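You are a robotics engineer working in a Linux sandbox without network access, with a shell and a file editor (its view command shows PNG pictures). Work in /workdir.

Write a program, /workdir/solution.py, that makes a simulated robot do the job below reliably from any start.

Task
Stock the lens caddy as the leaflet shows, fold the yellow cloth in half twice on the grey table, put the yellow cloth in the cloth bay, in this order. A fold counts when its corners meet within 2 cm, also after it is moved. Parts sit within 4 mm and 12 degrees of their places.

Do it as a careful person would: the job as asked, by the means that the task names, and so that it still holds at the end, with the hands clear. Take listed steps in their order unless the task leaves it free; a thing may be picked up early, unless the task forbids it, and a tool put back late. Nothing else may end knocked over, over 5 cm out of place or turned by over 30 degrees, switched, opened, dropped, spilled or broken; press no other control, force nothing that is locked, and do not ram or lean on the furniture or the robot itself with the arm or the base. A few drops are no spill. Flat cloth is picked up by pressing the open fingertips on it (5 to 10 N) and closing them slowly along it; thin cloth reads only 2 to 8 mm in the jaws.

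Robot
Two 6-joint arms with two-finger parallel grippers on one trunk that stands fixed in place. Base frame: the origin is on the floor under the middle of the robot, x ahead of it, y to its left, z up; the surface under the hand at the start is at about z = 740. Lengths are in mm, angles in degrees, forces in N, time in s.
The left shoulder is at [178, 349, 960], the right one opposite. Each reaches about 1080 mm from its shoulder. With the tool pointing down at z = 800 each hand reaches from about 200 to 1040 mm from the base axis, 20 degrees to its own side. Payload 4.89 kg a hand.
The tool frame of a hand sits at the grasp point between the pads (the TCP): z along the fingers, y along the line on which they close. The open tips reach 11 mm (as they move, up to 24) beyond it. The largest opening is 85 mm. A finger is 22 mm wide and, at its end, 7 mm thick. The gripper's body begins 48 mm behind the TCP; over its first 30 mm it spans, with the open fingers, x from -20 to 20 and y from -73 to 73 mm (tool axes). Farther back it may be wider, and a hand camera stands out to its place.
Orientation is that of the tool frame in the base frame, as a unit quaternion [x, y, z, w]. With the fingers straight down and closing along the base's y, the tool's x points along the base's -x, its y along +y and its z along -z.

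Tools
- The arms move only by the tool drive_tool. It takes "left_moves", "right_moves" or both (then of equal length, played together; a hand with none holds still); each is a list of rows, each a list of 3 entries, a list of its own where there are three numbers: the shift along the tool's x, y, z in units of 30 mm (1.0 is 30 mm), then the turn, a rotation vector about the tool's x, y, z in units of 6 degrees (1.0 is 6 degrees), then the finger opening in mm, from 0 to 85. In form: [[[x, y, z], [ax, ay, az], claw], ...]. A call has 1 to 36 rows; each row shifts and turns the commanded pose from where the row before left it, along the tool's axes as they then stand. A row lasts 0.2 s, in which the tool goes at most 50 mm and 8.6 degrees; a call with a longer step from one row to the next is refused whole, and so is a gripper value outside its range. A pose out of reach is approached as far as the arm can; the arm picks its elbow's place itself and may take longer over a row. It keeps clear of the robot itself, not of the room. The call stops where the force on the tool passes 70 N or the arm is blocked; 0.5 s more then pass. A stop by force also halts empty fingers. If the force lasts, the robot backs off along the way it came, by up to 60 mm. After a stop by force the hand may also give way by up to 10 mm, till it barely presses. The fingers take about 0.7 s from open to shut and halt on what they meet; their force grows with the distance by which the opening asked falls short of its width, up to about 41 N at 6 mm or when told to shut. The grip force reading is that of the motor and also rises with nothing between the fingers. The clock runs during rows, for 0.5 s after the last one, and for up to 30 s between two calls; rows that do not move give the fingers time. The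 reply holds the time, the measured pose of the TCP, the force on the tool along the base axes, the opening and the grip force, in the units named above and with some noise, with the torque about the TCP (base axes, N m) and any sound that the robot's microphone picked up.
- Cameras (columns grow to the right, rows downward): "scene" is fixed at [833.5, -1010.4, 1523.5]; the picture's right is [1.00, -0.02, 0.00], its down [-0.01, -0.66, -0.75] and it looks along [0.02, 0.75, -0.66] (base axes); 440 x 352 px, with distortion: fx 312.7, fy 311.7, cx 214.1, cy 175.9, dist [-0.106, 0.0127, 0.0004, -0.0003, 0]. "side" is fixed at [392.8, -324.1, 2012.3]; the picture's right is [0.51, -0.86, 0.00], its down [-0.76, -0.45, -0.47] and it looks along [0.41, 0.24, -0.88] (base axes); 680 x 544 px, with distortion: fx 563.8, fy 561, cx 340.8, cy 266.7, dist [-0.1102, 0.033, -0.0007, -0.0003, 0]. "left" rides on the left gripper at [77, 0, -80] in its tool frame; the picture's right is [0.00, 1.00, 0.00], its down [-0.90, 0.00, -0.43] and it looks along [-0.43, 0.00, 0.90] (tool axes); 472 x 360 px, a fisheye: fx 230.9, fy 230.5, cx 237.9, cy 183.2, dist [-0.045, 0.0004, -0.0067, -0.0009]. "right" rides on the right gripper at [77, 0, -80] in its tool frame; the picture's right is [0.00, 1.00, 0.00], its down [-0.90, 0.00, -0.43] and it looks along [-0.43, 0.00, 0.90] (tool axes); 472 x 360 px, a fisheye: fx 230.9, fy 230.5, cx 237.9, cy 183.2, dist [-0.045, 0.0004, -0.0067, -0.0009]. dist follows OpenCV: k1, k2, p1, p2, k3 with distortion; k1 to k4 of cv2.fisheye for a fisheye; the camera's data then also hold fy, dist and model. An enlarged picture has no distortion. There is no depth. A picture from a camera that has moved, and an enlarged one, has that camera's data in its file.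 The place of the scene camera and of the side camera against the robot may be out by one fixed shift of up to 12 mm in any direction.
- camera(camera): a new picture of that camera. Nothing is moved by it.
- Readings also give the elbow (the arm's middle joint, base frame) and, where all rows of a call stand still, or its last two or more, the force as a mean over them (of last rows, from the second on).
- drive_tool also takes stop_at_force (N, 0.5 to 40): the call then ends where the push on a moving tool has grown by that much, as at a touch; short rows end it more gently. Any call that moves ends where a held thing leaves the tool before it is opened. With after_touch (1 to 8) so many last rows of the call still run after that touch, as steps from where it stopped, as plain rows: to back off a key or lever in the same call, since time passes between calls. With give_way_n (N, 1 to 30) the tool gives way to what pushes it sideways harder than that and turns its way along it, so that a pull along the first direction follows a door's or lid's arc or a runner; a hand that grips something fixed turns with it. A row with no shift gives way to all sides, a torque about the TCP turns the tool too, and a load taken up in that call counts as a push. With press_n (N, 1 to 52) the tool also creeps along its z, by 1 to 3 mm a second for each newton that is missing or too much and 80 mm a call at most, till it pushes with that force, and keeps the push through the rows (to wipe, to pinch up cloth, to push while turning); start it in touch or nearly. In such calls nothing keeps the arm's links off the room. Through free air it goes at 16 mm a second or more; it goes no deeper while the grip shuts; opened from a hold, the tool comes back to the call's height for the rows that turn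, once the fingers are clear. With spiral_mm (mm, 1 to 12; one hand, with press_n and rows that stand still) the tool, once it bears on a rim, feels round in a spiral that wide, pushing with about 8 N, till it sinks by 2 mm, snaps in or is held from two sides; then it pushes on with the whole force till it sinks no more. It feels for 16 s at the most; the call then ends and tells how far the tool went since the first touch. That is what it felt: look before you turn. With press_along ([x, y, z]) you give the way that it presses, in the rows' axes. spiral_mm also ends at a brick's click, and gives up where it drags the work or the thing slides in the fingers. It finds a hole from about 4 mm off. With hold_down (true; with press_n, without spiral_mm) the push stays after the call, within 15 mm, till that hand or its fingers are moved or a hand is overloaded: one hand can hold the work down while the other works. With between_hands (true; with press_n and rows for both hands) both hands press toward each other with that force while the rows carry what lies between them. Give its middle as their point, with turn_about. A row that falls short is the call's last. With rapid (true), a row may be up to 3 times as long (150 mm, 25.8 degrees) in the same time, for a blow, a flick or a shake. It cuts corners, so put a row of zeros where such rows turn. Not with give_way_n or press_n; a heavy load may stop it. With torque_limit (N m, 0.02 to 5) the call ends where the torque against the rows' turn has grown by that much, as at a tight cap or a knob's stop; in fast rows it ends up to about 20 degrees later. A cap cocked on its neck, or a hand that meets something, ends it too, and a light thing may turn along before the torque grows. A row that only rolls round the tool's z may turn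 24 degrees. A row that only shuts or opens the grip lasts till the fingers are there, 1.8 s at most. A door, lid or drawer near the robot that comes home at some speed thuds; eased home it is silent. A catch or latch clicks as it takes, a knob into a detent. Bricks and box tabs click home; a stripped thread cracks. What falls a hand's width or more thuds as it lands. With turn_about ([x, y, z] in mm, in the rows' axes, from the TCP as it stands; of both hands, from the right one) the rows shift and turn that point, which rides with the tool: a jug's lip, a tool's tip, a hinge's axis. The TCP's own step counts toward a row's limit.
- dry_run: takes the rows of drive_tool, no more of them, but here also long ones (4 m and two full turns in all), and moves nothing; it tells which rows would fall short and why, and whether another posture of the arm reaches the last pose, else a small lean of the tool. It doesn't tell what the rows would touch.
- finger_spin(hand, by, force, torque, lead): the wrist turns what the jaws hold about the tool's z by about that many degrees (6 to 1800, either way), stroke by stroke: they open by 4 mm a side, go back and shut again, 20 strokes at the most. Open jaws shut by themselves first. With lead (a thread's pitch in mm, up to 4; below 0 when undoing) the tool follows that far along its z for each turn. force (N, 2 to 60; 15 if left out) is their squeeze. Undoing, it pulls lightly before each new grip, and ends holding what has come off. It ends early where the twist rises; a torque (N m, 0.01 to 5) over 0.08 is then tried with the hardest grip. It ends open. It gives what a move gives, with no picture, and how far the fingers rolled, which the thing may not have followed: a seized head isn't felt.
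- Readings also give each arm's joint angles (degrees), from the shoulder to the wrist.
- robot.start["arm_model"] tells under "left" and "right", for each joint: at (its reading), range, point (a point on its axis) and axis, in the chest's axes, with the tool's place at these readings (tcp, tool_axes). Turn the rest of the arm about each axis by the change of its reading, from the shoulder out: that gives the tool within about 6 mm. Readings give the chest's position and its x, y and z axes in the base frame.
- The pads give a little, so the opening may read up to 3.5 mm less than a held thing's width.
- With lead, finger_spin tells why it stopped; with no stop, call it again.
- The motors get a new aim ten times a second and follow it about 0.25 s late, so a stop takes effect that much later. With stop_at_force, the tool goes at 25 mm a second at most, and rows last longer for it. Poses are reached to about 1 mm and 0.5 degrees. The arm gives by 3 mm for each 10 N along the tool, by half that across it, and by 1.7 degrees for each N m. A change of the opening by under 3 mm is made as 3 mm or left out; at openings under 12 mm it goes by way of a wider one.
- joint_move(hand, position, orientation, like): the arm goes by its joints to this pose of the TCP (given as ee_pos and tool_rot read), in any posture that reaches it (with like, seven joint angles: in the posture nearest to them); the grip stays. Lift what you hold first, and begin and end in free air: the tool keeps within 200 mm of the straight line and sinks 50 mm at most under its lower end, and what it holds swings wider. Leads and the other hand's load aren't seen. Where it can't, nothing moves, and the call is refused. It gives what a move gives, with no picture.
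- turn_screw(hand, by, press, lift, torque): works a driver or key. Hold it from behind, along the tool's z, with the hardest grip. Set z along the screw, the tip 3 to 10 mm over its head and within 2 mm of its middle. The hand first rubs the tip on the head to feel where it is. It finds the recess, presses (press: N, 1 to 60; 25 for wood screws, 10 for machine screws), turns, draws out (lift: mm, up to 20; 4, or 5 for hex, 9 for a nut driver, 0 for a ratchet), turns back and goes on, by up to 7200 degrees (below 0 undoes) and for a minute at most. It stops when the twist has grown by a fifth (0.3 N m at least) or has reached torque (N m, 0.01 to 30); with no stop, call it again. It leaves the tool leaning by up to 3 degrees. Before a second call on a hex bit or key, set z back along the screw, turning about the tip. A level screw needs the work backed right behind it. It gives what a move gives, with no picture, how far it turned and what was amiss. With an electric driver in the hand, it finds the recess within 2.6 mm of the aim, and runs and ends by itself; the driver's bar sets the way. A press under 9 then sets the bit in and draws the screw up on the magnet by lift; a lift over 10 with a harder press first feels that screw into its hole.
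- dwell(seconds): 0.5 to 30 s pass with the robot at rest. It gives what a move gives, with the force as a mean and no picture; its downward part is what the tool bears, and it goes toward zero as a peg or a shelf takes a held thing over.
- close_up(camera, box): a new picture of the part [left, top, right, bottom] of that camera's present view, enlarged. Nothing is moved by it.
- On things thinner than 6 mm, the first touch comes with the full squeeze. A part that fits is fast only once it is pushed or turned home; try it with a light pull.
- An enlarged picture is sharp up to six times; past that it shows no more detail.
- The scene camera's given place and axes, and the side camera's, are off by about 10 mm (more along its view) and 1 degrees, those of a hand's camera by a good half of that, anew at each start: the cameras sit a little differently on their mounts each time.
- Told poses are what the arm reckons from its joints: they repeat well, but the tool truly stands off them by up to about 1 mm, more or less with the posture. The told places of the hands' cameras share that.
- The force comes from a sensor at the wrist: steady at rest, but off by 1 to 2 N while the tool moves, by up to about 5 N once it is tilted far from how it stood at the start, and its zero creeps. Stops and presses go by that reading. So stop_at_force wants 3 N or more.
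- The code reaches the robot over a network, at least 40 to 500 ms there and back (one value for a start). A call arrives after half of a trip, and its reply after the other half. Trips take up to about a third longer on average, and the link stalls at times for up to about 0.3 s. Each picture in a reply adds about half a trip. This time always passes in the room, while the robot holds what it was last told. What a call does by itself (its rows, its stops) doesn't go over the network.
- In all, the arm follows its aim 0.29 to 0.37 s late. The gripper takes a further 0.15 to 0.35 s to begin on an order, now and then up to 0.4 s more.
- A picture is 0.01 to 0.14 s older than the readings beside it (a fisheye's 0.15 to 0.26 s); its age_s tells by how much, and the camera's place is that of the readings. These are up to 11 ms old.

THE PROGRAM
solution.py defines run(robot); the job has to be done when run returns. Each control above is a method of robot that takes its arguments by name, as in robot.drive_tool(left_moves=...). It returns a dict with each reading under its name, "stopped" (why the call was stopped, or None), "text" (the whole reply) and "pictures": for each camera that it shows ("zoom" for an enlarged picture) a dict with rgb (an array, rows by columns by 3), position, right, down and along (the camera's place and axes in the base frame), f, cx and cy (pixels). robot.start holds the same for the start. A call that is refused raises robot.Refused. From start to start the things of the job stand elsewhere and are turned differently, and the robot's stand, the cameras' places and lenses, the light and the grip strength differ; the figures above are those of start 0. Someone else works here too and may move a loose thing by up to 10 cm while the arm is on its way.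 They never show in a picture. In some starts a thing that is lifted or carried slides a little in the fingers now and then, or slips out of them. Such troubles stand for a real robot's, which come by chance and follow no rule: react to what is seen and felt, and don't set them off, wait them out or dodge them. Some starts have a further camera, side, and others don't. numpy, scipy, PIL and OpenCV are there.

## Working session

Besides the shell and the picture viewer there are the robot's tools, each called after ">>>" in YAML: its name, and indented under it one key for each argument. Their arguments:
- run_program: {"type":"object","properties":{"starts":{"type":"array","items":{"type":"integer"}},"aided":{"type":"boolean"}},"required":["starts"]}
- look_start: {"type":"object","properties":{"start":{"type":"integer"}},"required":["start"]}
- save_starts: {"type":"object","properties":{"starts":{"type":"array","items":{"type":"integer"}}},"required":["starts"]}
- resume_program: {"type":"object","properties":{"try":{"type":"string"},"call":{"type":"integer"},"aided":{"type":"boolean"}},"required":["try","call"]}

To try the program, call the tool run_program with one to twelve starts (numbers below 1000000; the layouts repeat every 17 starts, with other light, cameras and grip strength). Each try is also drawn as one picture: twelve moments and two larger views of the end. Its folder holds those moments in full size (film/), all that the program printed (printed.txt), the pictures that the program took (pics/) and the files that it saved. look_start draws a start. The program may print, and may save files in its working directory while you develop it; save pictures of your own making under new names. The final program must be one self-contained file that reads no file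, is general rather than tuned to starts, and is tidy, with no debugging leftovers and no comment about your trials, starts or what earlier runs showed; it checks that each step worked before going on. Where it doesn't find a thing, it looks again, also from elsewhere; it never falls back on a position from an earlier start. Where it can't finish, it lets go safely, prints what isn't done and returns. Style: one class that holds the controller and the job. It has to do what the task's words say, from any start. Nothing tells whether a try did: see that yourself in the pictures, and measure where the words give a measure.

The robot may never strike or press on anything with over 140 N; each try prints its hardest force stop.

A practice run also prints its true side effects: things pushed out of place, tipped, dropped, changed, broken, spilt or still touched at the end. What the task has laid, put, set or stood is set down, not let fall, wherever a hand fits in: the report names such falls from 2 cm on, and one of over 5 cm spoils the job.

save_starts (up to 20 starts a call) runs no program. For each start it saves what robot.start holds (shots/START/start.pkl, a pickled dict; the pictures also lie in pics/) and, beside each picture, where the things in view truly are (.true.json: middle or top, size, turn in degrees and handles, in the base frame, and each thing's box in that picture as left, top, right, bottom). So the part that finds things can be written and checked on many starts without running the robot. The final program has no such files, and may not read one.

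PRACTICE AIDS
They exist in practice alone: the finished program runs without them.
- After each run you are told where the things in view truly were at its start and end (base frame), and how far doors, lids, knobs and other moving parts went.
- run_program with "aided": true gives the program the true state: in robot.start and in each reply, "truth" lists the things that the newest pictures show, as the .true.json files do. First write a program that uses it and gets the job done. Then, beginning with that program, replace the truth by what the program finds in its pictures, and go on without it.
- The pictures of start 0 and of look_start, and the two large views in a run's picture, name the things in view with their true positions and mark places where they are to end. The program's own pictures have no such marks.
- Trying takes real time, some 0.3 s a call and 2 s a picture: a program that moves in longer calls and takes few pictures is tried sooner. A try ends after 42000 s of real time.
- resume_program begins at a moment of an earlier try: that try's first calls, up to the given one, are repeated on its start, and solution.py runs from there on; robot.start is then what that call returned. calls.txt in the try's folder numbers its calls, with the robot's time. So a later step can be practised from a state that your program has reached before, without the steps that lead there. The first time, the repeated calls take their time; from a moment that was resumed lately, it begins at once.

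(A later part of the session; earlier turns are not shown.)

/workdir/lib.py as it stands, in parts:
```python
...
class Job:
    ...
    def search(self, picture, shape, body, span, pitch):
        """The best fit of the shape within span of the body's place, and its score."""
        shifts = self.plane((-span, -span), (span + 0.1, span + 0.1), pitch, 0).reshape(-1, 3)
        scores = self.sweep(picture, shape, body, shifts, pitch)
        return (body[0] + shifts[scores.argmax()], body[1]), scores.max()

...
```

```bash
cd /workdir && cat src/20_camera* && grep -n "def seated" -A22 src/50_stock.py && grep -n "def check_seat" -A25 src/50_stock.py
```

```text
    # ----------------------------------------------------------------- cameras

    @staticmethod
    def project(picture, points):
        """The pixels at which a picture shows these points."""
        seen = (np.asarray(points, float) - picture["eye"]) @ picture["axes"]
        if picture.get("model") == "fisheye":
            aside = np.maximum(np.hypot(seen[..., 0], seen[..., 1]), 1e-9)
            angle = np.minimum(np.arctan2(aside, seen[..., 2]), 1.4)
            scale = angle * np.polyval(np.r_[picture["dist"][::-1], 1.0], angle ** 2) / aside
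        else:
            scale = 1 / np.maximum(seen[..., 2], 1e-3)
        focal = np.array([picture["f"], picture.get("fy", picture["f"])])
        return seen[..., :2] * scale[..., None] * focal + [picture["cx"], picture["cy"]]

    @staticmethod
    def sample(image, pixels, outside=0.0):
        """The image's values at these pixels."""
        flat = np.clip(pixels.reshape(-1, 2), -9, 9999).astype(np.float32)
        grid = np.resize(flat, (len(flat) // 1000 + 1, 1000, 2))
        values = cv2.remap(np.asarray(image, np.float32), grid, None, cv2.INTER_LINEAR,
                           borderValue=(outside,) * 4)
        return values.reshape(-1, *image.shape[2:])[:len(flat)].reshape(*pixels.shape[:-1], *image.shape[2:])

    @staticmethod
    def mounted(picture, mount):
        """The picture with its camera put right by the mount's shift and turn."""
        u, _, v = np.linalg.svd(np.array([picture["right"], picture["down"], picture["along"]]).T)
        axes = u @ v
        return dict(picture, eye=picture["position"] + axes @ mount[:3],
                    axes=axes @ Rotation.from_rotvec(mount[3:], degrees=True).as_matrix())

    def camera_at(self, hand, pose):
        """The hand's camera, without a picture, as it stands at a pose."""
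        rotation = self.attitude(pose)
        told = {key: rotation.apply(self.lens[hand][key]) for key in ("position", "right", "down", "along")}
        told["position"] += pose[:3]
        return self.mounted({**self.lens[hand], **told}, self.mount[hand])

    def look(self, hand, points=None):
        """A new picture from a hand's camera, enlarged to the points if any are given."""
        pose = self.pose(hand)
        box = None
        if points is not None:
            pixels = self.project(self.camera_at(hand, pose), points).reshape(-1, 2)
            low = np.maximum(pixels.min(0) - 3, 0)
            high = np.minimum(pixels.max(0) + 3, self.lens[hand]["rgb"].shape[1::-1])
            if 20 < (high - low).min() and (high - low).max() < 300:
                box = [int(edge) for edge in np.r_[low, high]]
        if box:
            picture = self.robot.close_up(camera=hand, box=box)["pictures"]["zoom"]
        else:
            picture = self.robot.camera(camera=hand)["pictures"][hand]
        return self.develop(hand, picture, pose, self.width(hand))

    def develop(self, hand, picture, pose, opening):
        """Adds to a picture its true camera, what the fingers hide, and colours set by the table's grey."""
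        self.skews[hand].append(picture["position"] - pose[:3] - self.attitude(pose).apply(CAMERA_PLACE))
        position = picture["position"] - np.median(self.skews[hand], 0)
        picture = self.mounted(dict(picture, hand=hand, position=position, opening=opening), self.mount[hand])
        rgb = picture["rgb"].astype(np.float32)
        hidden = np.zeros(rgb.shape[:2], np.uint8)
        if picture.get("model") == "fisheye":
            rows, columns = np.indices(hidden.shape)
            hidden[np.hypot(columns - picture["cx"], rows - picture["cy"]) > 0.99 * picture["f"]] = 1
        margin = 1.5 if self.mount[hand].any() else 6.0
        boxes = self.hand_boxes(opening)[:9]
        boxes[3, 0, 1], boxes[7, 1, 1] = max(boxes[3, 0, 1], 10), min(boxes[7, 1, 1], -10)
        boxes[8, 1, 2] = -55
        for low, high in boxes:
            corners = np.stack(np.meshgrid(*np.linspace(low - margin, high + margin, 4).T), -1).reshape(-1, 3)
            pixels = self.project(picture, pose[:3] + self.attitude(pose).apply(corners))
            cv2.fillConvexPoly(hidden, cv2.convexHull(np.clip(pixels, -3000, 3000).astype(np.int32)), 1)
        picture["open"] = 1.0 - hidden
        shown = rgb[hidden == 0]
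        grey = shown[(np.ptp(shown, axis=1) < 0.2 * shown.max(1)) & (shown @ [1, -1.84, 1] > 0) & (shown.max(1) < 250)]
        if len(grey) > 500:
            grey = grey[grey.sum(1) > 0.6 * np.percentile(grey.sum(1), 90)]
            self.grey[hand] = np.maximum(np.median(grey, 0), 30)
        picture["tone"] = cv2.GaussianBlur(rgb, (0, 0), 0.7) / self.grey[hand].astype(np.float32)
        picture["hsv"] = cv2.cvtColor(picture["tone"], cv2.COLOR_RGB2HSV)
        return picture

    def coloured(self, picture, colour):
        """Which pixels show this colour."""
        hue, saturation, value = np.moveaxis(picture["hsv"], -1, 0)
        if colour in COLOURS:
            first, last, pale, dark = COLOURS[colour]
            sheen = np.clip((value - 0.85) / 0.15, 0, 1) * (colour == "yellow")
            return ((hue - first) % 360 < last - first + 14 * sheen) & (saturation > pale - 0.2 * sheen) & (value > dark)
        if colour == "black":
            return value < 0.47
        if colour == "dusky":
            return (value < 0.34) | self.coloured(picture, "violet")
        if colour == "brown":
            return (value < 0.85) & (saturation < 0.55)
        if colour in ("white", "steel"):
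            return (saturation < 0.25) & (value > 0.25)
        return value > -1

    @staticmethod
    def plane(low, high, pitch, z):
        """A level grid of points, indexed by x and then by y."""
        x, y = np.meshgrid(np.arange(low[0], high[0], pitch), np.arange(low[1], high[1], pitch), indexing="ij")
        return np.stack([x, y, np.full(x.shape, float(z))], -1)

    def share(self, pictures, images, grid):
        """The mean of an image per picture over the pictures that show each grid point, and their count."""
        total, count = np.zeros(grid.shape[:-1]), np.zeros(grid.shape[:-1])
        for picture, image in zip(pictures, images):
            pixels = self.project(picture, grid)
            shown = self.sample(picture["open"], pixels) > 0.99
            total += shown * self.sample(image, pixels)
            count += shown
        return total / np.maximum(count, 1), count

    def viewpoint(self, hand, point, distance, yaw, lean=0.0):
        """The pose at which the camera sees the point from that far, clear of the fingers, or None.

        With no lean the fingers point straight down. The hand leans out as far as reach and wall demand.
        """
        point = np.asarray(point, float)
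        yaw = self.wrap(yaw, self.bearing(hand, point))
        out = self.outward(hand, point, yaw)
        for more in range(0, 55, 5):
            pose = np.array([0, 0, 0, yaw, lean + more * out[0], more * out[1]], float)
            pose[:3] = point - self.attitude(pose).apply(distance * SIGHT + CAMERA_PLACE)
            if self.fits(hand, pose, 10) and self.corners(pose, 85.0)[:, 2].min() > TABLE_Z + 115:
                return pose
        return None

    # ---------------------------------------------------- fitting known shapes

    def drawn(self, picture, body, points, tangents):
        """Pixels and pixel normals of a body's edge points, and the pixels per mm at each."""
        places = body[0] + body[1].apply(points)
        pixels = self.project(picture, places)
        along = self.unit(self.project(picture, places + 0.5 * body[1].apply(tangents)) - pixels)
        normals = np.stack([along[:, 1], -along[:, 0]], -1)
        across = self.unit(np.cross(body[1].apply(tangents), places - picture["eye"]))
        scale = np.abs(np.sum((self.project(picture, places + across) - pixels) * normals, -1))
        return pixels, normals, np.maximum(scale, 0.1)

    def edge_strength(self, picture, pixels, normals, blur):
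        """How clearly, from 0 to 1, the picture has an edge across each normal."""
        key = ("tensor", round(blur, 1))
        if key not in picture:
            smooth = cv2.GaussianBlur(np.log(picture["tone"] + 0.12), (0, 0), max(0.6, 0.6 * blur))
            dy, dx = np.gradient(smooth, axis=(0, 1))
            tensor = np.stack([(dx * dx).sum(-1), (dx * dy).sum(-1), (dy * dy).sum(-1)], -1)
            picture[key] = cv2.GaussianBlur(tensor, (0, 0), max(0.5, 0.5 * blur)) * (1.5 + blur) ** 2
        xx, xy, yy = np.moveaxis(self.sample(picture[key], pixels), -1, 0)
        across = xx * normals[..., 0] ** 2 + 2 * xy * normals[..., 0] * normals[..., 1] + yy * normals[..., 1] ** 2
        step = np.sqrt(np.maximum(across, 0)) - np.sqrt(np.maximum(xx + yy - across, 0))
        return np.maximum(step, 0) / (np.abs(step) + 0.12)

    def sweep(self, picture, shape, body, shifts, pitch):
        """How well the shape fits the picture at each of these shifts from the body's place."""
        points, tangents, patches = shape(picture, body)
        _, normals, scale = self.drawn(picture, body, points, tangents)
        pixels = self.project(picture, body[0] + shifts[:, None] + body[1].apply(points))
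        shown = self.sample(picture["open"], pixels) > 0.99
        strength = self.edge_strength(picture, pixels, normals, 0.5 * pitch * np.median(scale))
        score = np.where(shown, strength, 0.15).mean(1)
        right = []
        for colour, places in patches.items():
            pixels = self.project(picture, body[0] + shifts[:, None] + body[1].apply(places))
            shown = self.sample(picture["open"], pixels) > 0.99
            right.append(np.where(shown, self.sample(self.coloured(picture, colour), pixels), 0.5).mean(1))
        return score * np.mean(right, 0) ** 2 if right else score

    def search(self, picture, shape, body, span, pitch):
        """The best fit of the shape within span of the body's place, and its score."""
        shifts = self.plane((-span, -span), (span + 0.1, span + 0.1), pitch, 0).reshape(-1, 3)
        scores = self.sweep(picture, shape, body, shifts, pitch)
        return (body[0] + shifts[scores.argmax()], body[1]), scores.max()

    def match(self, picture, shape, body, reach):
        """Pairs the shape's edge points with the nearest clear edges within reach mm of them."""
        points, tangents, _ = shape(picture, body)
        pixels, normals, scale = self.drawn(picture, body, points, tangents)
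        offsets = np.linspace(-1, 1, 41) * (reach * scale[:, None] + 1.5)
        line = pixels[:, None] + offsets[..., None] * normals[:, None]
        aside = normals[:, None, ::-1] * [1, -1]
        strip = sum(self.sample(picture["tone"], line + k * aside) for k in (-1.5, 0, 1.5)) / 3
        slope = np.linalg.norm(ndimage.gaussian_filter1d(strip, 1.5, axis=1, order=1), axis=-1)
        slope /= (strip.mean((1, 2))[:, None] + 0.12) * np.diff(offsets)[:, :1]
        peak = (slope > np.roll(slope, 1, 1)) & (slope >= np.roll(slope, -1, 1))
        peak[:, [0, -1]] = False
        best = (slope * peak * np.exp(-np.linspace(-1.3, 1.3, 41) ** 2)).argmax(1)
        index = np.arange(len(points))
        shown = self.sample(picture["open"], line).min(1) > 0.99
        found = shown & peak[index, best] & (slope[index, best] > 0.03)
        return dict(picture=picture, points=points[found], pixels=line[index, best][found],
                    normals=normals[found] / scale[found, None], shown=shown.sum())

    def solve(self, matches, body, slack, axes=Rotation.identity()):
        """Moves the body, by about slack along and about the axes, onto its matched edges.

        With twelve slacks the camera's mount is fitted too. Returns the body and how
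        much of its visible outline lies on edges.
        """
        slack = np.asarray(slack, float)
        free = slack > 0
        hand = matches[0]["picture"]["hand"]

        def unpack(values):
            change = np.zeros(len(slack))
            change[free] = values * slack[free]
            swing = Rotation.from_rotvec(axes.apply(change[3:6]), degrees=True)
            return (body[0] + axes.apply(change[:3]), swing * body[1]), change[6:]

        def misses(values):
            moved, mount = unpack(values)
            out = []
            for pair in matches:
                picture = self.mounted(pair["picture"], mount) if len(mount) else pair["picture"]
                pixels = self.project(picture, moved[0] + moved[1].apply(pair["points"]).reshape(-1, 3))
                out.append(np.sum((pixels - pair["pixels"]) * pair["normals"], -1))
            return np.concatenate(out + [0.3 * values])

        if sum(len(pair["points"]) for pair in matches) < 12:
            return body, 0.0
        rough = least_squares(misses, np.zeros(free.sum()), loss="soft_l1", f_scale=0.3)
        fine = least_squares(misses, rough.x, loss="cauchy", f_scale=0.3)
        moved, mount = unpack(fine.x)
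        if len(mount):
            self.mount[hand] = mount
        pixel = np.concatenate([np.linalg.norm(pair["normals"], axis=-1) for pair in matches])
        close = np.sum(np.abs(fine.fun[:-free.sum()]) < np.maximum(0.7, pixel))
        return moved, close / sum(pair["shown"] for pair in matches)

    def align(self, picture, shape, body, slack, reaches=(2.5, 1.2), axes=Rotation.identity()):
        """Fits the shape to the picture's edges from close by."""
        quality = 0.0
        for reach in reaches:
            body, quality = self.solve([self.match(picture, shape, body, reach)], body, slack, axes)
        return body, quality

212:    def seated(self, name, picture):
213-        """Whether a picture shows a part sitting upright at the bottom of its hole."""
214-        shape, home = self.part_shape(name), (self.hole(name), Rotation.identity())
215-        self.parts[name] = home
216-        nearer = [other for other in self.parts if other != name and self.height(other) > self.height(name) - 25]
217-        clear = self.without(picture, nearer)
218-        body, quality = self.align(clear, shape, home, [1, 1, 2, 1, 1, 0])
219-        score = self.sweep(clear, shape, body, np.zeros((1, 3)), 1.5)[0]
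220-        top = self.height(name) * UP
221-        miss = body[0] + body[1].apply(top) - home[0] - top
222-        self.note("seated", name, score, quality, miss, self.tilt(body), picture=picture, shape=shape, body=body)
223-        return quality > 0.72 and score > 0.25 and np.hypot(*miss[:2]) < 5.5 and miss[2] < 8 and self.tilt(body) < 8
224-
225-    def check_seat(self, name):
226-        """Looks, from one side after another, whether a part sits in its hole, and keeps the count."""
227-        home = self.hole(name), self.caddy[1]
228-        self.stocked.discard(name)
229-        for turn in (0, 90, -90):
230-            if self.go_see(home[0] + 40 * UP, 240, turn, 15) and self.seated(name, self.look(WORKER, self.around(name, home, 15))):
231-                self.stocked.add(name)
232-                return True
233-        return False
234-
225:    def check_seat(self, name):
226-        """Looks, from one side after another, whether a part sits in its hole, and keeps the count."""
227-        home = self.hole(name), self.caddy[1]
228-        self.stocked.discard(name)
229-        for turn in (0, 90, -90):
230-            if self.go_see(home[0] + 40 * UP, 240, turn, 15) and self.seated(name, self.look(WORKER, self.around(name, home, 15))):
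231-                self.stocked.add(name)
232-                return True
233-        return False
234-
235-    def set_down(self):
236-        """Stands the held part on a free place of the table, or lays it there if it can't be turned so far."""
237-        name, here = self.held, self.pose(WORKER)
238-        self.go(WORKER, self.raised(here, max(0.0, TRAVEL_Z - here[2])), step=25.0, rest=2)
239-        if not self.holds():
240-            return
241-        self.fit_held(self.look(WORKER))
242-        tilt, radius = (0, 0) if abs(self.placing(here[:3], 0)[4]) < 72 else (90, PARTS[name]["hole"][2] - 1)
243-        places = self.plane(self.table[1] - [np.ptp(self.table[:, 0]) - 70, 680], self.table[1] - 70, 20.0, TABLE_Z).reshape(-1, 3)
244-        free = np.linalg.norm(places[:, None, :2] - self.obstacles(name)[::3, :2], axis=-1).min(1)
245-        free *= [self.ground(place) == TABLE_Z for place in places]
246-        order = np.argsort(np.linalg.norm(places - here[:3], axis=1) / 20 - np.minimum(free, 85))
247-        options = [self.roomiest(name, lambda yaw: self.placing(place + radius * UP, yaw, tilt), PARTS[name]["hold"][1] + RELEASE)
248-                   for place in places[order[:24:3]]]
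249-        pose = max(options, key=lambda option: min(option[0], 8))[1]
250-        self.travel(WORKER, self.raised(pose, CARRY), step=25.0, rest=2)
```

```bash
cd /workdir && cat t70.py | head -40; grep -E 'STEP|CL STATE|edge |SIDE|misfit|fold |stow |slid' runs/046_start60/log.txt | cut -c1-200 | tail -60
```

```text
import re,sys,json,numpy as np
# per fold/stow: corners relative to the bottom-most partner
run=sys.argv[1]
for s in sys.argv[2:]:
    L=open(f'runs/{run}_start{s}/log.txt').read().split('\n'); on=False; print('==',s)
    for l in L:
        m=re.search(r'STEP (\w+)',l)
        if m:
            on = on and m.group(1)!='shake_out' or m.group(1)=='fold'
            if on: print(' --',m.group(1))
        if not on: continue
        m=re.search(r' CL (\w+) (\[\[.*?\]\]) ([\d.]+)',l)
        if m and m.group(1) in ('STATE','placed','drawn','look','opened'):
            q=np.array(json.loads(m.group(2))); q[:,2]-=740
            print('  %-7s'%m.group(1),' '.join('%s(%d,%d,%d)'%(n,*p) for n,p in zip('abcd',q)))
 1893  569.4 c308  CL STATE [[647, -87, 741], [498, -280, 741], [701, -324, 741], [628, -269, 741]] 762.00 0.65 sides [183.0,244.0,208.0,91.0] diag [243.0,130.0]
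 1893  569.4 c308  SIDE [[646.0,-91.5],[499.8,-281.3]] [0.6,0.6,0.5,0.4,0.5] true [4.6,2.3]
 1893  569.4 c308  SIDE [[499.8,-281.3],[708.1,-382.0]] [1.4,1.5,2.2,2.4,1.6] true [2.3,58.5]
 1893  569.4 c308  SIDE [[646.0,-91.5],[715.8,-154.7]] [13.8,2.3,1.1,0.5,1.0] true [4.6,96.5]
 1893  569.4 c308  SIDE [[715.8,-154.7],[708.1,-382.0]] [1.7,1.9,1.4,1.7,1.4] true [96.5,58.5]
 1893  569.4 c308  STEP shake_out 3 0.67
 2238  624.5 c335  CL STATE [[500, -87, 741], [502, -338, 741], [696, -305, 741], [691, -122, 741]] 768.00 0.82 sides [194.0,251.0,197.0,183.0] diag [293.0,287.0]
 2238  624.5 c335  SIDE [[501.9,-90.1],[502.8,-337.0]] [0.1,0.5,0.4,0.6,0.3] true [3.6,1.3]
 2238  624.5 c335  SIDE [[501.9,-90.1],[708.5,-103.0]] [3.6,1.6,0.7,0.6,0.5] true [3.6,25.8]
 2238  624.5 c335  SIDE [[718.8,-319.2],[502.8,-337.0]] [2.7,2.1,3.1,1.1,0.7] true [26.8,1.3]
 2238  624.5 c335  SIDE [[708.5,-103.0],[718.8,-319.2]] [2.7,2.0,1.5,2.1,1.1] true [25.8,26.8]
 2238  624.5 c335  STEP offer 4 0.87
 2238  624.5 c335  slide right 0.13 [612.8,-210.0,754.1,0.2,0.0,0.0] [543.6,-196.9,754.1,0.0,0.0,0.0]
 2274  637.4 c342  CL slid [[432, -75, 737], [437, -325, 735], [629, -292, 741], [637, -124, 741]] 768.00 0.82 sides [211.0,250.0,195.0,168.0] diag [293.0,284.0]
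 2274  637.4 c342  slid [1.3,-0.3,-1.4,-0.2,0.1,0.1] [2.5, 0.7, 9.2]
 2301  647.2 c351  CL STATE [[433, -74, 730], [436, -325, 732], [627, -292, 741], [636, -123, 741]] 768.00 0.81 sides [209.0,251.0,194.0,169.0] diag [292.0,284.0]
 2301  647.2 c351  SIDE [[435.2,-78.5],[438.1,-321.9]] [0.3,0.6,0.3,0.5,0.4] true [5.0,3.8]
 2301  647.2 c351  SIDE [[435.2,-78.5],[642.5,-92.0]] [3.5,2.1,0.6,0.6,0.4] true [5.0,31.7]
 2301  647.2 c351  SIDE [[651.0,-306.4],[438.1,-321.9]] [3.0,2.0,3.3,1.1,0.8] true [28.0,3.8]
 2301  647.2 c351  SIDE [[642.5,-92.0],[651.0,-306.4]] [2.9,2.0,1.1,2.2,1.1] true [31.7,28.0]
 2301  647.2 c351  STEP fold 5 0.85
 2304  649.2 c352  fold 23.00 [[-15.9,-78.5],[-13.0,-321.9]] [-96.2,7.9,38.4] [77.4,-15.6,-39.7]
 2727  718.2 c382  CL STATE [[705, -74, 741], [706, -320, 742], [451, -325, 746], [455, -78, 755]] 755.00 0.97 sides [250.0,246.0,255.0,247.0] diag [357.0,349.0]
 2727  718.2 c382  SIDE [[452.0,-76.5],[450.4,-326.3]] [0.3,0.3,0.7,0.4,0.5] true [3.3,1.5]
 2727  718.2 c382  SIDE [[703.5,-320.7],[450.4,-326.3]] [0.6,0.3,0.4,0.3,0.2] true [2.6,1.5]
 2727  718.2 c382  SIDE [[452.0,-76.5],[702.4,-76.8]] [0.4,0.4,0.5,0.4,0.2] true [3.3,3.8]
 2727  718.2 c382  SIDE [[702.4,-76.8],[703.5,-320.7]] [0.2,0.4,0.6,0.3,0.4] true [3.8,2.6]
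 2727  718.2 c382  STEP offer 6 1.03
 2728  718.2 c382  slide right 0.16 [575.6,-200.2,754.1,-0.4,0.0,0.0] [557.6,-218.0,754.1,0.0,0.0,0.0]
 2765  730.2 c389  CL slid [[687, -89, 741], [691, -334, 742], [435, -341, 742], [440, -94, 754]] 754.00 0.97 sides [247.0,245.0,256.0,247.0] diag [356.0,347.0]
 2765  730.2 c389  slid [0.4,0.8,-1.5,-0.0,0.3,0.3] [1.2, 3.0, 10.0]
 2795  740.0 c398  CL STATE [[686, -90, 741], [689, -336, 742], [433, -343, 740], [437, -95, 753]] 753.00 0.97 sides [249.0,246.0,256.0,248.0] diag [358.0,349.0]
 2795  740.0 c398  SIDE [[435.7,-92.3],[433.3,-341.9]] [0.3,0.3,0.0,0.3,0.2] true [3.0,1.1]
 2795  740.0 c398  SIDE [[435.7,-92.3],[683.0,-92.7]] [0.1,0.5,0.4,0.3,0.2] true [3.0,4.0]
 2795  740.0 c398  SIDE [[686.4,-335.8],[433.3,-341.9]] [0.6,0.3,0.1,0.4,0.2] true [2.6,1.1]
 2795  740.0 c398  SIDE [[683.0,-92.7],[686.4,-335.8]] [0.3,0.5,0.6,0.2,0.4] true [4.0,2.6]
 2795  740.0 c398  STEP fold 7 1.02
 2799  742.0 c399  fold 35.00 [[-15.5,-92.3],[-17.8,-341.9]] [-96.2,7.9,38.4] [78.5,-16.5,-35.7]
 3144  804.4 c427  CL STATE [[495, -98, 741], [501, -345, 741], [501, -345, 747], [496, -101, 753]] 755.00 0.50 sides [12.0,247.0,6.0,244.0] diag [247.0,244.0]
 3144  804.4 c427  misfit [129.8,260.3] 2.97 0.52 [0.0,3.3,6.8,9.9]
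 3144  804.4 c427  STEP offer 8 0.52
 3145  804.4 c427  slide right 0.62 [562.6,-221.3,754.1,1.4,0.0,0.0] [601.1,-218.0,754.1,1.4,0.0,0.0] [601.1,-218.0,754.1,87.7,0.0,0.0] [558.9,-162.8,754.1,87.7,0.0,0.0]
 3214  820.3 c434  CL slid [[436, -224, 734], [682, -236, 741], [682, -235, 747], [436, -223, 747]] 755.00 0.51 sides [13.0,246.0,6.0,246.0] diag [247.0,246.0]
 3214  820.3 c434  slid [1.4,-1.7,-1.0,-0.3,-0.1,-0.2] [2.3, -1.0, 9.0]
 3243  832.0 c443  CL STATE [[435, -223, 730], [681, -234, 741], [681, -233, 747], [434, -223, 744]] 754.00 0.51 sides [14.0,246.0,6.0,247.0] diag [247.0,247.0]
 3243  832.0 c443  misfit [129.7,258.5] 2.82 0.52 [0.2,2.9,6.6,9.4]
 3243  832.0 c443  STEP fold 9 0.52
 3246  833.7 c444  fold 30.67 [[-15.8,-98.5],[-18.1,-223.0]] [-101.5,16.5,35.7] [90.0,-0.0,-38.0]
 3604  898.7 c487  CL STATE [[487, -229, 744], [492, -230, 742], [492, -229, 741], [489, -227, 753]] 754.00 0.26 sides [9.0,5.0,1.0,13.0] diag [6.0,12.0]
 3604  898.7 c487  misfit [130.8,131.5] 1.04 0.27 [3.5,5.8,12.2,12.8]
 3604  898.7 c487  STEP offer 9 0.27
 3604  898.7 c487  slide right 0.20 [547.6,-163.6,754.1,3.3,0.0,0.0] [496.7,-167.2,754.1,-0.0,0.0,0.0]
 3675  910.2 c494  CL slid [[435, -228, 741], [440, -228, 738], [440, -228, 736], [437, -226, 751]] 753.00 0.26 sides [10.0,6.0,2.0,15.0] diag [7.0,13.0]
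 3675  910.2 c494  slid [1.2,0.7,-0.4,0.2,0.2,0.1] [3.1, 0.5, 9.6]
 3715  919.7 c503  CL STATE [[433, -229, 739], [438, -230, 738], [438, -229, 736], [434, -228, 749]] 754.00 0.26 sides [10.0,5.0,2.0,14.0] diag [6.0,12.0]
 3715  919.7 c503  misfit [131.0,131.0] 0.49 0.27 [0.0,4.3,10.3,11.2]
 3715  919.7 c503  STEP stow 9 0.27
 3732  927.8 c507  stow 11.00 -14.89 [[-19.1,-103.1],[-17.7,-228.9]] [90.0,-0.0,-38.0] (array([790.13315536,  85.56717056, 754.        ]), np.float64(-81.78783550097012), -10)
 4139  979.0 c539  CL STATE [[741, 102, 747], [743, 98, 745], [744, 97, 745], [744, 99, 762]] 762.00 0.26 sides [16.0,5.0,1.0,17.0] diag [6.0,17.0]
 4139  979.0 c539  misfit [130.2,132.0] 1.96 0.27 [2.0,4.7,11.4,12.2]
```

```bash
cd /workdir && cat > t73.py <<'E'
import re,sys,json,numpy as np
run=sys.argv[1]
for s in sys.argv[2:]:
    L=open(f'runs/{run}_start{s}/log.txt').read().split('\n'); e=None; last=None; pre=None; folds=0; pend=None
    for l in L:
        m=re.search(r' edge \[([-\d.]+)',l)
        if m: e=float(m.group(1))
        m=re.search(r' CL STATE (\[\[.*?\]\]) ',l)
        if m:
            q=np.array(json.loads(m.group(1)),float)+.5; 
            if pend is not None:
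                k=np.argsort(q[:,0])[:(2,2,4)[folds]] if folds!=1 else np.argsort(q[:,0])[:2]
                print(s,'folds',folds,'pre minx %.0f'%(pend[0][:,0].min()-e),'turn',pend[1],'|',' '.join('%s(%.0f,%.0f)=%.0f'%('abcd'[i],e-q[i,0],q[i,2]-741.5,np.hypot(e-q[i,0],min(0,q[i,2]-741.5))) for i in k))
                pend=None
        m=re.search(r'PAIRS folds (\w+)',l)
        if m: folds={'True':1,'False':0}.get(m.group(1)) if not m.group(1).isdigit() else int(m.group(1))
        if ' slide ' in l:
            p=[json.loads(x) for x in re.findall(r'\[.*?\]',l)]; pend=(q,round(p[-1][3]-p[0][3]))
E
python3 t73.py 046 60 61 62 63 64 65 66 67 68 69 70 71
```

```text
60 folds 0 pre minx 49 turn 0 | a(18,-11)=21 b(15,-9)=17
60 folds 0 pre minx 0 turn 0 | c(18,-1)=18 d(14,12)=14
60 folds 1 pre minx 44 turn 86 | d(17,3)=17 a(16,-11)=19
60 folds 2 pre minx 36 turn -3 | a(18,-2)=18 d(17,8)=17 b(13,-3)=13 c(13,-5)=14
61 folds 0 pre minx 40 turn 2 | b(18,1)=18 c(17,-8)=19
61 folds 0 pre minx -1 turn 0 | a(17,-6)=18 d(15,-14)=20
61 folds 0 pre minx -17 turn -1 | a(16,-18)=24 d(9,-25)=26
61 folds 0 pre minx -16 turn -2 | a(12,-32)=34 d(9,-36)=37
61 folds 0 pre minx 21 turn -2 | a(17,-14)=22 d(14,-19)=23
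61 folds 0 pre minx -17 turn -2 | a(14,-22)=26 d(12,-30)=32
62 folds 0 pre minx 0 turn 6 | c(20,-5)=20 d(14,0)=14
62 folds 1 pre minx 32 turn 88 | a(18,0)=18 d(12,7)=12
63 folds 0 pre minx 27 turn -3 | c(15,-2)=15 b(12,5)=12
63 folds 1 pre minx 30 turn 87 | b(18,4)=18 a(12,-7)=14
63 folds 2 pre minx 49 turn -2 | d(18,-5)=18 b(16,9)=16 a(15,-3)=15 c(15,-9)=17
64 folds 0 pre minx 50 turn -1 | c(18,-2)=18 b(17,-6)=18
64 folds 1 pre minx 37 turn 85 | b(18,-4)=18 a(16,-8)=18
64 folds 2 pre minx 39 turn -3 | d(20,-4)=20 a(18,-3)=18 b(18,1)=18 c(16,-10)=19
65 folds 0 pre minx 48 turn 0 | c(18,-1)=18 b(15,-4)=16
65 folds 1 pre minx 24 turn 85 | a(18,-8)=20 b(15,-4)=16
65 folds 2 pre minx 40 turn -8 | a(19,-2)=20 d(19,-2)=20 b(18,3)=18 c(17,-7)=19
66 folds 0 pre minx 21 turn -94 | b(15,-20)=25 c(-48,0)=48
66 folds 0 pre minx 64 turn 4 | c(18,-6)=19 b(13,-16)=21
66 folds 1 pre minx 37 turn 83 | b(19,-7)=20 a(14,-12)=18
67 folds 0 pre minx 19 turn 12 | d(13,-18)=22 c(12,-8)=14
67 folds 0 pre minx -13 turn 0 | c(11,-18)=21 d(9,-26)=27
67 folds 0 pre minx -11 turn -1 | c(11,-26)=28 d(3,-38)=38
67 folds 0 pre minx 27 turn 0 | d(11,-16)=19 c(9,-18)=20
67 folds 0 pre minx -11 turn -1 | c(12,-27)=29 d(7,-26)=27
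67 folds 0 pre minx -12 turn -2 | c(6,-34)=34 d(3,-38)=38
68 folds 0 pre minx 40 turn -6 | d(15,-6)=16 c(-22,0)=22
68 folds 0 pre minx 20 turn -3 | d(16,-10)=19 c(-16,0)=16
68 folds 0 pre minx -16 turn 4 | d(8,-24)=25 c(-4,-31)=31
68 folds 0 pre minx -8 turn -1 | d(7,-38)=39 c(-8,-41)=42
69 folds 0 pre minx 30 turn -84 | a(18,-18)=26 b(6,0)=6
69 folds 0 pre minx -18 turn -2 | a(12,-24)=27 b(8,-22)=24
69 folds 0 pre minx -12 turn -1 | b(6,-46)=46 a(6,-37)=37
69 folds 0 pre minx 30 turn 87 | d(12,-17)=21 c(8,-11)=14
69 folds 0 pre minx 88 turn 4 | c(12,-19)=22 d(4,-25)=25
69 folds 0 pre minx -12 turn -2 | c(6,-30)=31 d(-2,-37)=37
70 folds 0 pre minx -9 turn 14 | c(21,-16)=26 b(-6,2)=6
70 folds 0 pre minx -21 turn 6 | b(20,-16)=26 c(15,-25)=29
70 folds 0 pre minx -20 turn -3 | b(11,-35)=37 c(7,-38)=39
70 folds 0 pre minx 25 turn -3 | b(19,-3)=19 c(16,-7)=17
70 folds 1 pre minx 40 turn -86 | c(18,-1)=18 d(11,-12)=16
70 folds 2 pre minx 40 turn 6 | a(19,-6)=20 c(17,-1)=17 d(15,-6)=16 b(14,-10)=17
71 folds 0 pre minx 32 turn 8 | d(15,-15)=21 c(14,0)=14
71 folds 1 pre minx 35 turn -87 | d(17,3)=17 a(14,-1)=14
71 folds 2 pre minx 37 turn 4 | b(21,-7)=22 d(18,9)=18 a(17,5)=17 c(16,-10)=19
```

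```bash
cd /workdir && ls runs/046_start*/n*unshifted* | head -30; ls runs/046_start60/ | tail -50; ls runs/046_start60/pics | tail -5; cat mont.py
```

```text
runs/046_start62/n135_unshifted.jpg
runs/046_start62/n141_unshifted.jpg
runs/046_start62/n152_unshifted.jpg
runs/046_start64/n113_unshifted.jpg
runs/046_start65/n142_unshifted.jpg
runs/046_start66/n099_unshifted.jpg
runs/046_start69/n105_unshifted.jpg
runs/046_start71/n103_unshifted.jpg
n111_shut_scene.jpg
n112_hang_left.jpg
n113_hang_right.jpg
n114_hang_scene.jpg
n116_free.jpg
n118_free.jpg
n120_free.jpg
n122_free.jpg
n123_placed_left.jpg
n124_placed_right.jpg
n125_placed_scene.jpg
n126_drawn_left.jpg
n127_drawn_right.jpg
n128_drawn_scene.jpg
n131_caddy.jpg
n132_risen_left.jpg
n133_risen_scene.jpg
n134_shut_left.jpg
n135_shut_scene.jpg
n136_hang_left.jpg
n137_hang_scene.jpg
n138_wall_left.jpg
n139_wall_scene.jpg
n140_placed_left.jpg
n141_placed_scene.jpg
n142_drawn_left.jpg
n143_drawn_scene.jpg
n145_done_scene.jpg
n146_done_side.jpg
n147_caddy.jpg
n148_seated.jpg
n149_seated.jpg
n150_seated.jpg
n151_seated.jpg
n152_seated.jpg
n153_seated.jpg
n154_seated.jpg
n155_seated.jpg
n156_seated.jpg
n157_seated.jpg
n158_seated.jpg
n159_seated.jpg
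n160_seated.jpg
pics
printed.txt
solution.py
state_649.2.pkl
state_742.0.pkl
state_833.7.pkl
state_921.2.pkl
601_zoom.png
603_zoom.json
603_zoom.png
605_zoom.json
605_zoom.png
import sys,glob,cv2,numpy as np,os
def mont(files,out='/tmp/a.png',cols=3,w=560):
    ims=[]
    for f in files:
        im=cv2.imread(f); s=w/max(im.shape[:2]); im=cv2.resize(im,None,fx=s,fy=s,interpolation=cv2.INTER_CUBIC if s>1 else cv2.INTER_AREA)
        cv2.putText(im,os.path.basename(f)[:-4],(4,14),0,0.5,(0,0,255),1); ims.append(im)
    H=max(i.shape[0] for i in ims)
    ims=[cv2.copyMakeBorder(i,0,H-i.shape[0],0,w-i.shape[1],0) for i in ims]
    while len(ims)%cols: ims.append(ims[0]*0)
    cv2.imwrite(out,np.vstack([np.hstack(ims[i:i+cols]) for i in range(0,len(ims),cols)]))
if __name__=='__main__':
    mont(sys.argv[3:],cols=int(sys.argv[1]),w=int(sys.argv[2]))
```

```bash
cd /workdir && ls runs/046_start60/pics | wc -l; ls runs/046_start60/pics | tail -90 | grep png | tr '\n' ' '; grep -nE "unshifted|STEP|clamped" runs/046_start60/log.txt | tail -22; sed -n '350,356p;397,403p' runs/046_start60/calls.txt | cut -c1-150; cat runs/046_start60/pics/605_zoom.json | head -c 900
```

```text
414
514_zoom.png 517_zoom.png 518_zoom.png 520_zoom.png 521_zoom.png 523_left.png 524_right.png 525_zoom.png 528_left.png 529_right.png 530_zoom.png 534_right.png 535_zoom.png 537_zoom.png 539_zoom.png 542_right.png 551_right.png 552_zoom.png 554_zoom.png 556_zoom.png 560_left.png 563_left.png 567_left.png 568_zoom.png 570_left.png 571_zoom.png 573_left.png 574_zoom.png 576_left.png 577_zoom.png 580_left.png 581_zoom.png 584_left.png 585_zoom.png 588_left.png 589_zoom.png 591_zoom.png 593_zoom.png 594_zoom.png 595_zoom.png 597_left.png 599_zoom.png 601_zoom.png 603_zoom.png 605_zoom.png 216: 2248  630.0 c338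  unshifted right 0 3110
227: 2301  647.2 c351  STEP fold 5 0.85
230: 2328  661.3 c356  unshifted left 0 1013
231: 2330  661.3 c357  unshifted right 0 647
238: 2396  671.8 c361  clamped 0 left 1.60 31.70 [1.1, 1.1, 1.8] right 1.60 32.40 [0.1, 1.4, 1.0]
259: 2727  718.2 c382  STEP offer 6 1.03
261: 2739  723.9 c385  unshifted right 0 3106
272: 2795  740.0 c398  STEP fold 7 1.02
275: 2822  754.4 c403  unshifted left 1 1132
276: 2823  754.4 c404  unshifted right 0 954
283: 2872  764.9 c408  clamped 0 left 1.60 18.40 [1.3, 1.0, 3.2] right 1.60 31.70 [1.6, 0.9, 1.8]
305: 3144  804.4 c427  STEP offer 8 0.52
307: 3155  809.8 c430  unshifted right 0 1847
315: 3243  832.0 c443  STEP fold 9 0.52
318: 3268  846.2 c448  unshifted left 0 1118
319: 3269  846.2 c449  unshifted right 0 1058
332: 3338  857.3 c459  clamped 1 left 1.90 31.40 [2.0, 1.2, 0.8] right 2.40 8.30 [-0.6, 0.5, -1.7]
363: 3604  898.7 c487  STEP offer 9 0.27
365: 3614  903.3 c490  unshifted right 0 1169
373: 3715  919.7 c503  STEP stow 9 0.27
377: 3749  936.9 c510  unshifted left 0 1209
388: 3820  947.7 c518  clamped 2 left 3.10 31.40 [1.5, 2.3, 4.3]
350 647.2 s drive_tool
351 647.3 s close_up
352 649.2 s dwell
353 654.0 s drive_tool
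354 659.6 s drive_tool
355 661.3 s drive_tool
356 661.4 s camera
397 740.0 s drive_tool
398 740.1 s close_up
399 742.0 s dwell
400 746.8 s drive_tool
401 752.6 s drive_tool
402 754.4 s drive_tool
403 754.5 s camera
{"position": [537.8, 7.1, 1002.5], "right": [0.4745, 0.8802, -0.0003], "down": [0.6723, -0.3621, 0.6457], "along": [0.5682, -0.3067, -0.7635], "f": 1299.4, "cx": 262.8, "cy": 614.3, "age_s": 0.199}
```

```bash
cd /workdir && ls runs/046_start60/pics | grep -E '^(35[5-7]|40[2-4]|44[7-9]|5(09|10))'; python3 mont.py 3 600 runs/046_start60/pics/{356_left,357_right,403_left,404_right,448_left,449_right}.png
```

```text
356_left.json
356_left.png
357_right.json
357_right.png
403_left.json
403_left.png
404_right.json
404_right.png
447_zoom.json
447_zoom.png
509_right.json
509_right.png
510_zoom.json
510_zoom.png[ WARN:0@0.036] global loadsave.cpp:275 findDecoder imread_('runs/046_start60/pics/448_left.png'): can't open/read file: check file path/integrity
Traceback (most recent call last):
  File "/workdir/mont.py", line 12, in <module>
    mont(sys.argv[3:],cols=int(sys.argv[1]),w=int(sys.argv[2]))
    ~~~~^^^^^^^^^^^^^^^^^^^^^^^^^^^^^^^^^^^^^^^^^^^^^^^^^^^^^^^
  File "/workdir/mont.py", line 5, in mont
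    im=cv2.imread(f); s=w/max(im.shape[:2]); im=cv2.resize(im,None,fx=s,fy=s,interpolation=cv2.INTER_CUBIC if s>1 else cv2.INTER_AREA)
                              ^^^^^^^^
AttributeError: 'NoneType' object has no attribute 'shape'
```

View /tmp/a.png

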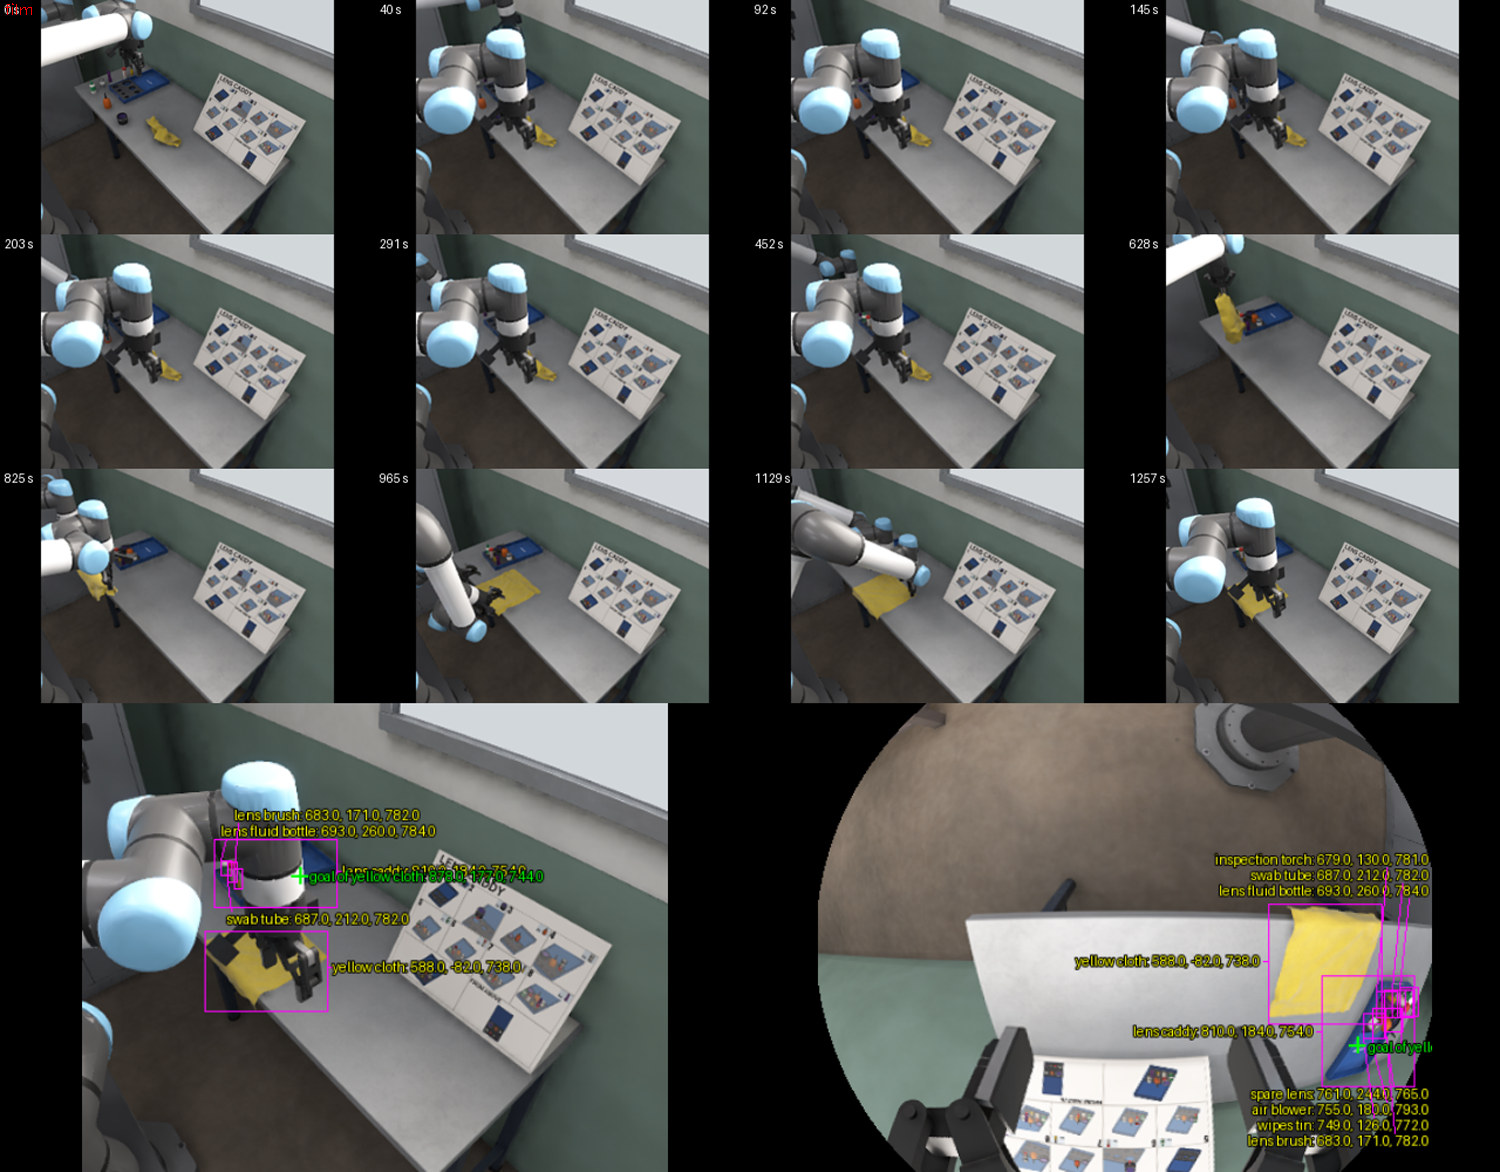

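```bash
cd /workdir && ls runs/046_start60/pics | grep -E '^(44|45|51)[0-9].*png' | tr '\n' ' '; python3 mont.py 3 600 runs/046_start60/pics/{356_left,357_right,403_left,404_right}.png $(ls runs/046_start60/pics/45[0-4]_{left,right}.png 2>/dev/null | head -2)
```

```text
442_right.png 443_zoom.png 445_zoom.png 447_zoom.png 452_left.png 453_right.png 510_zoom.png 512_left.png 513_right.png 514_zoom.png 517_zoom.png 518_zoom.png 
```

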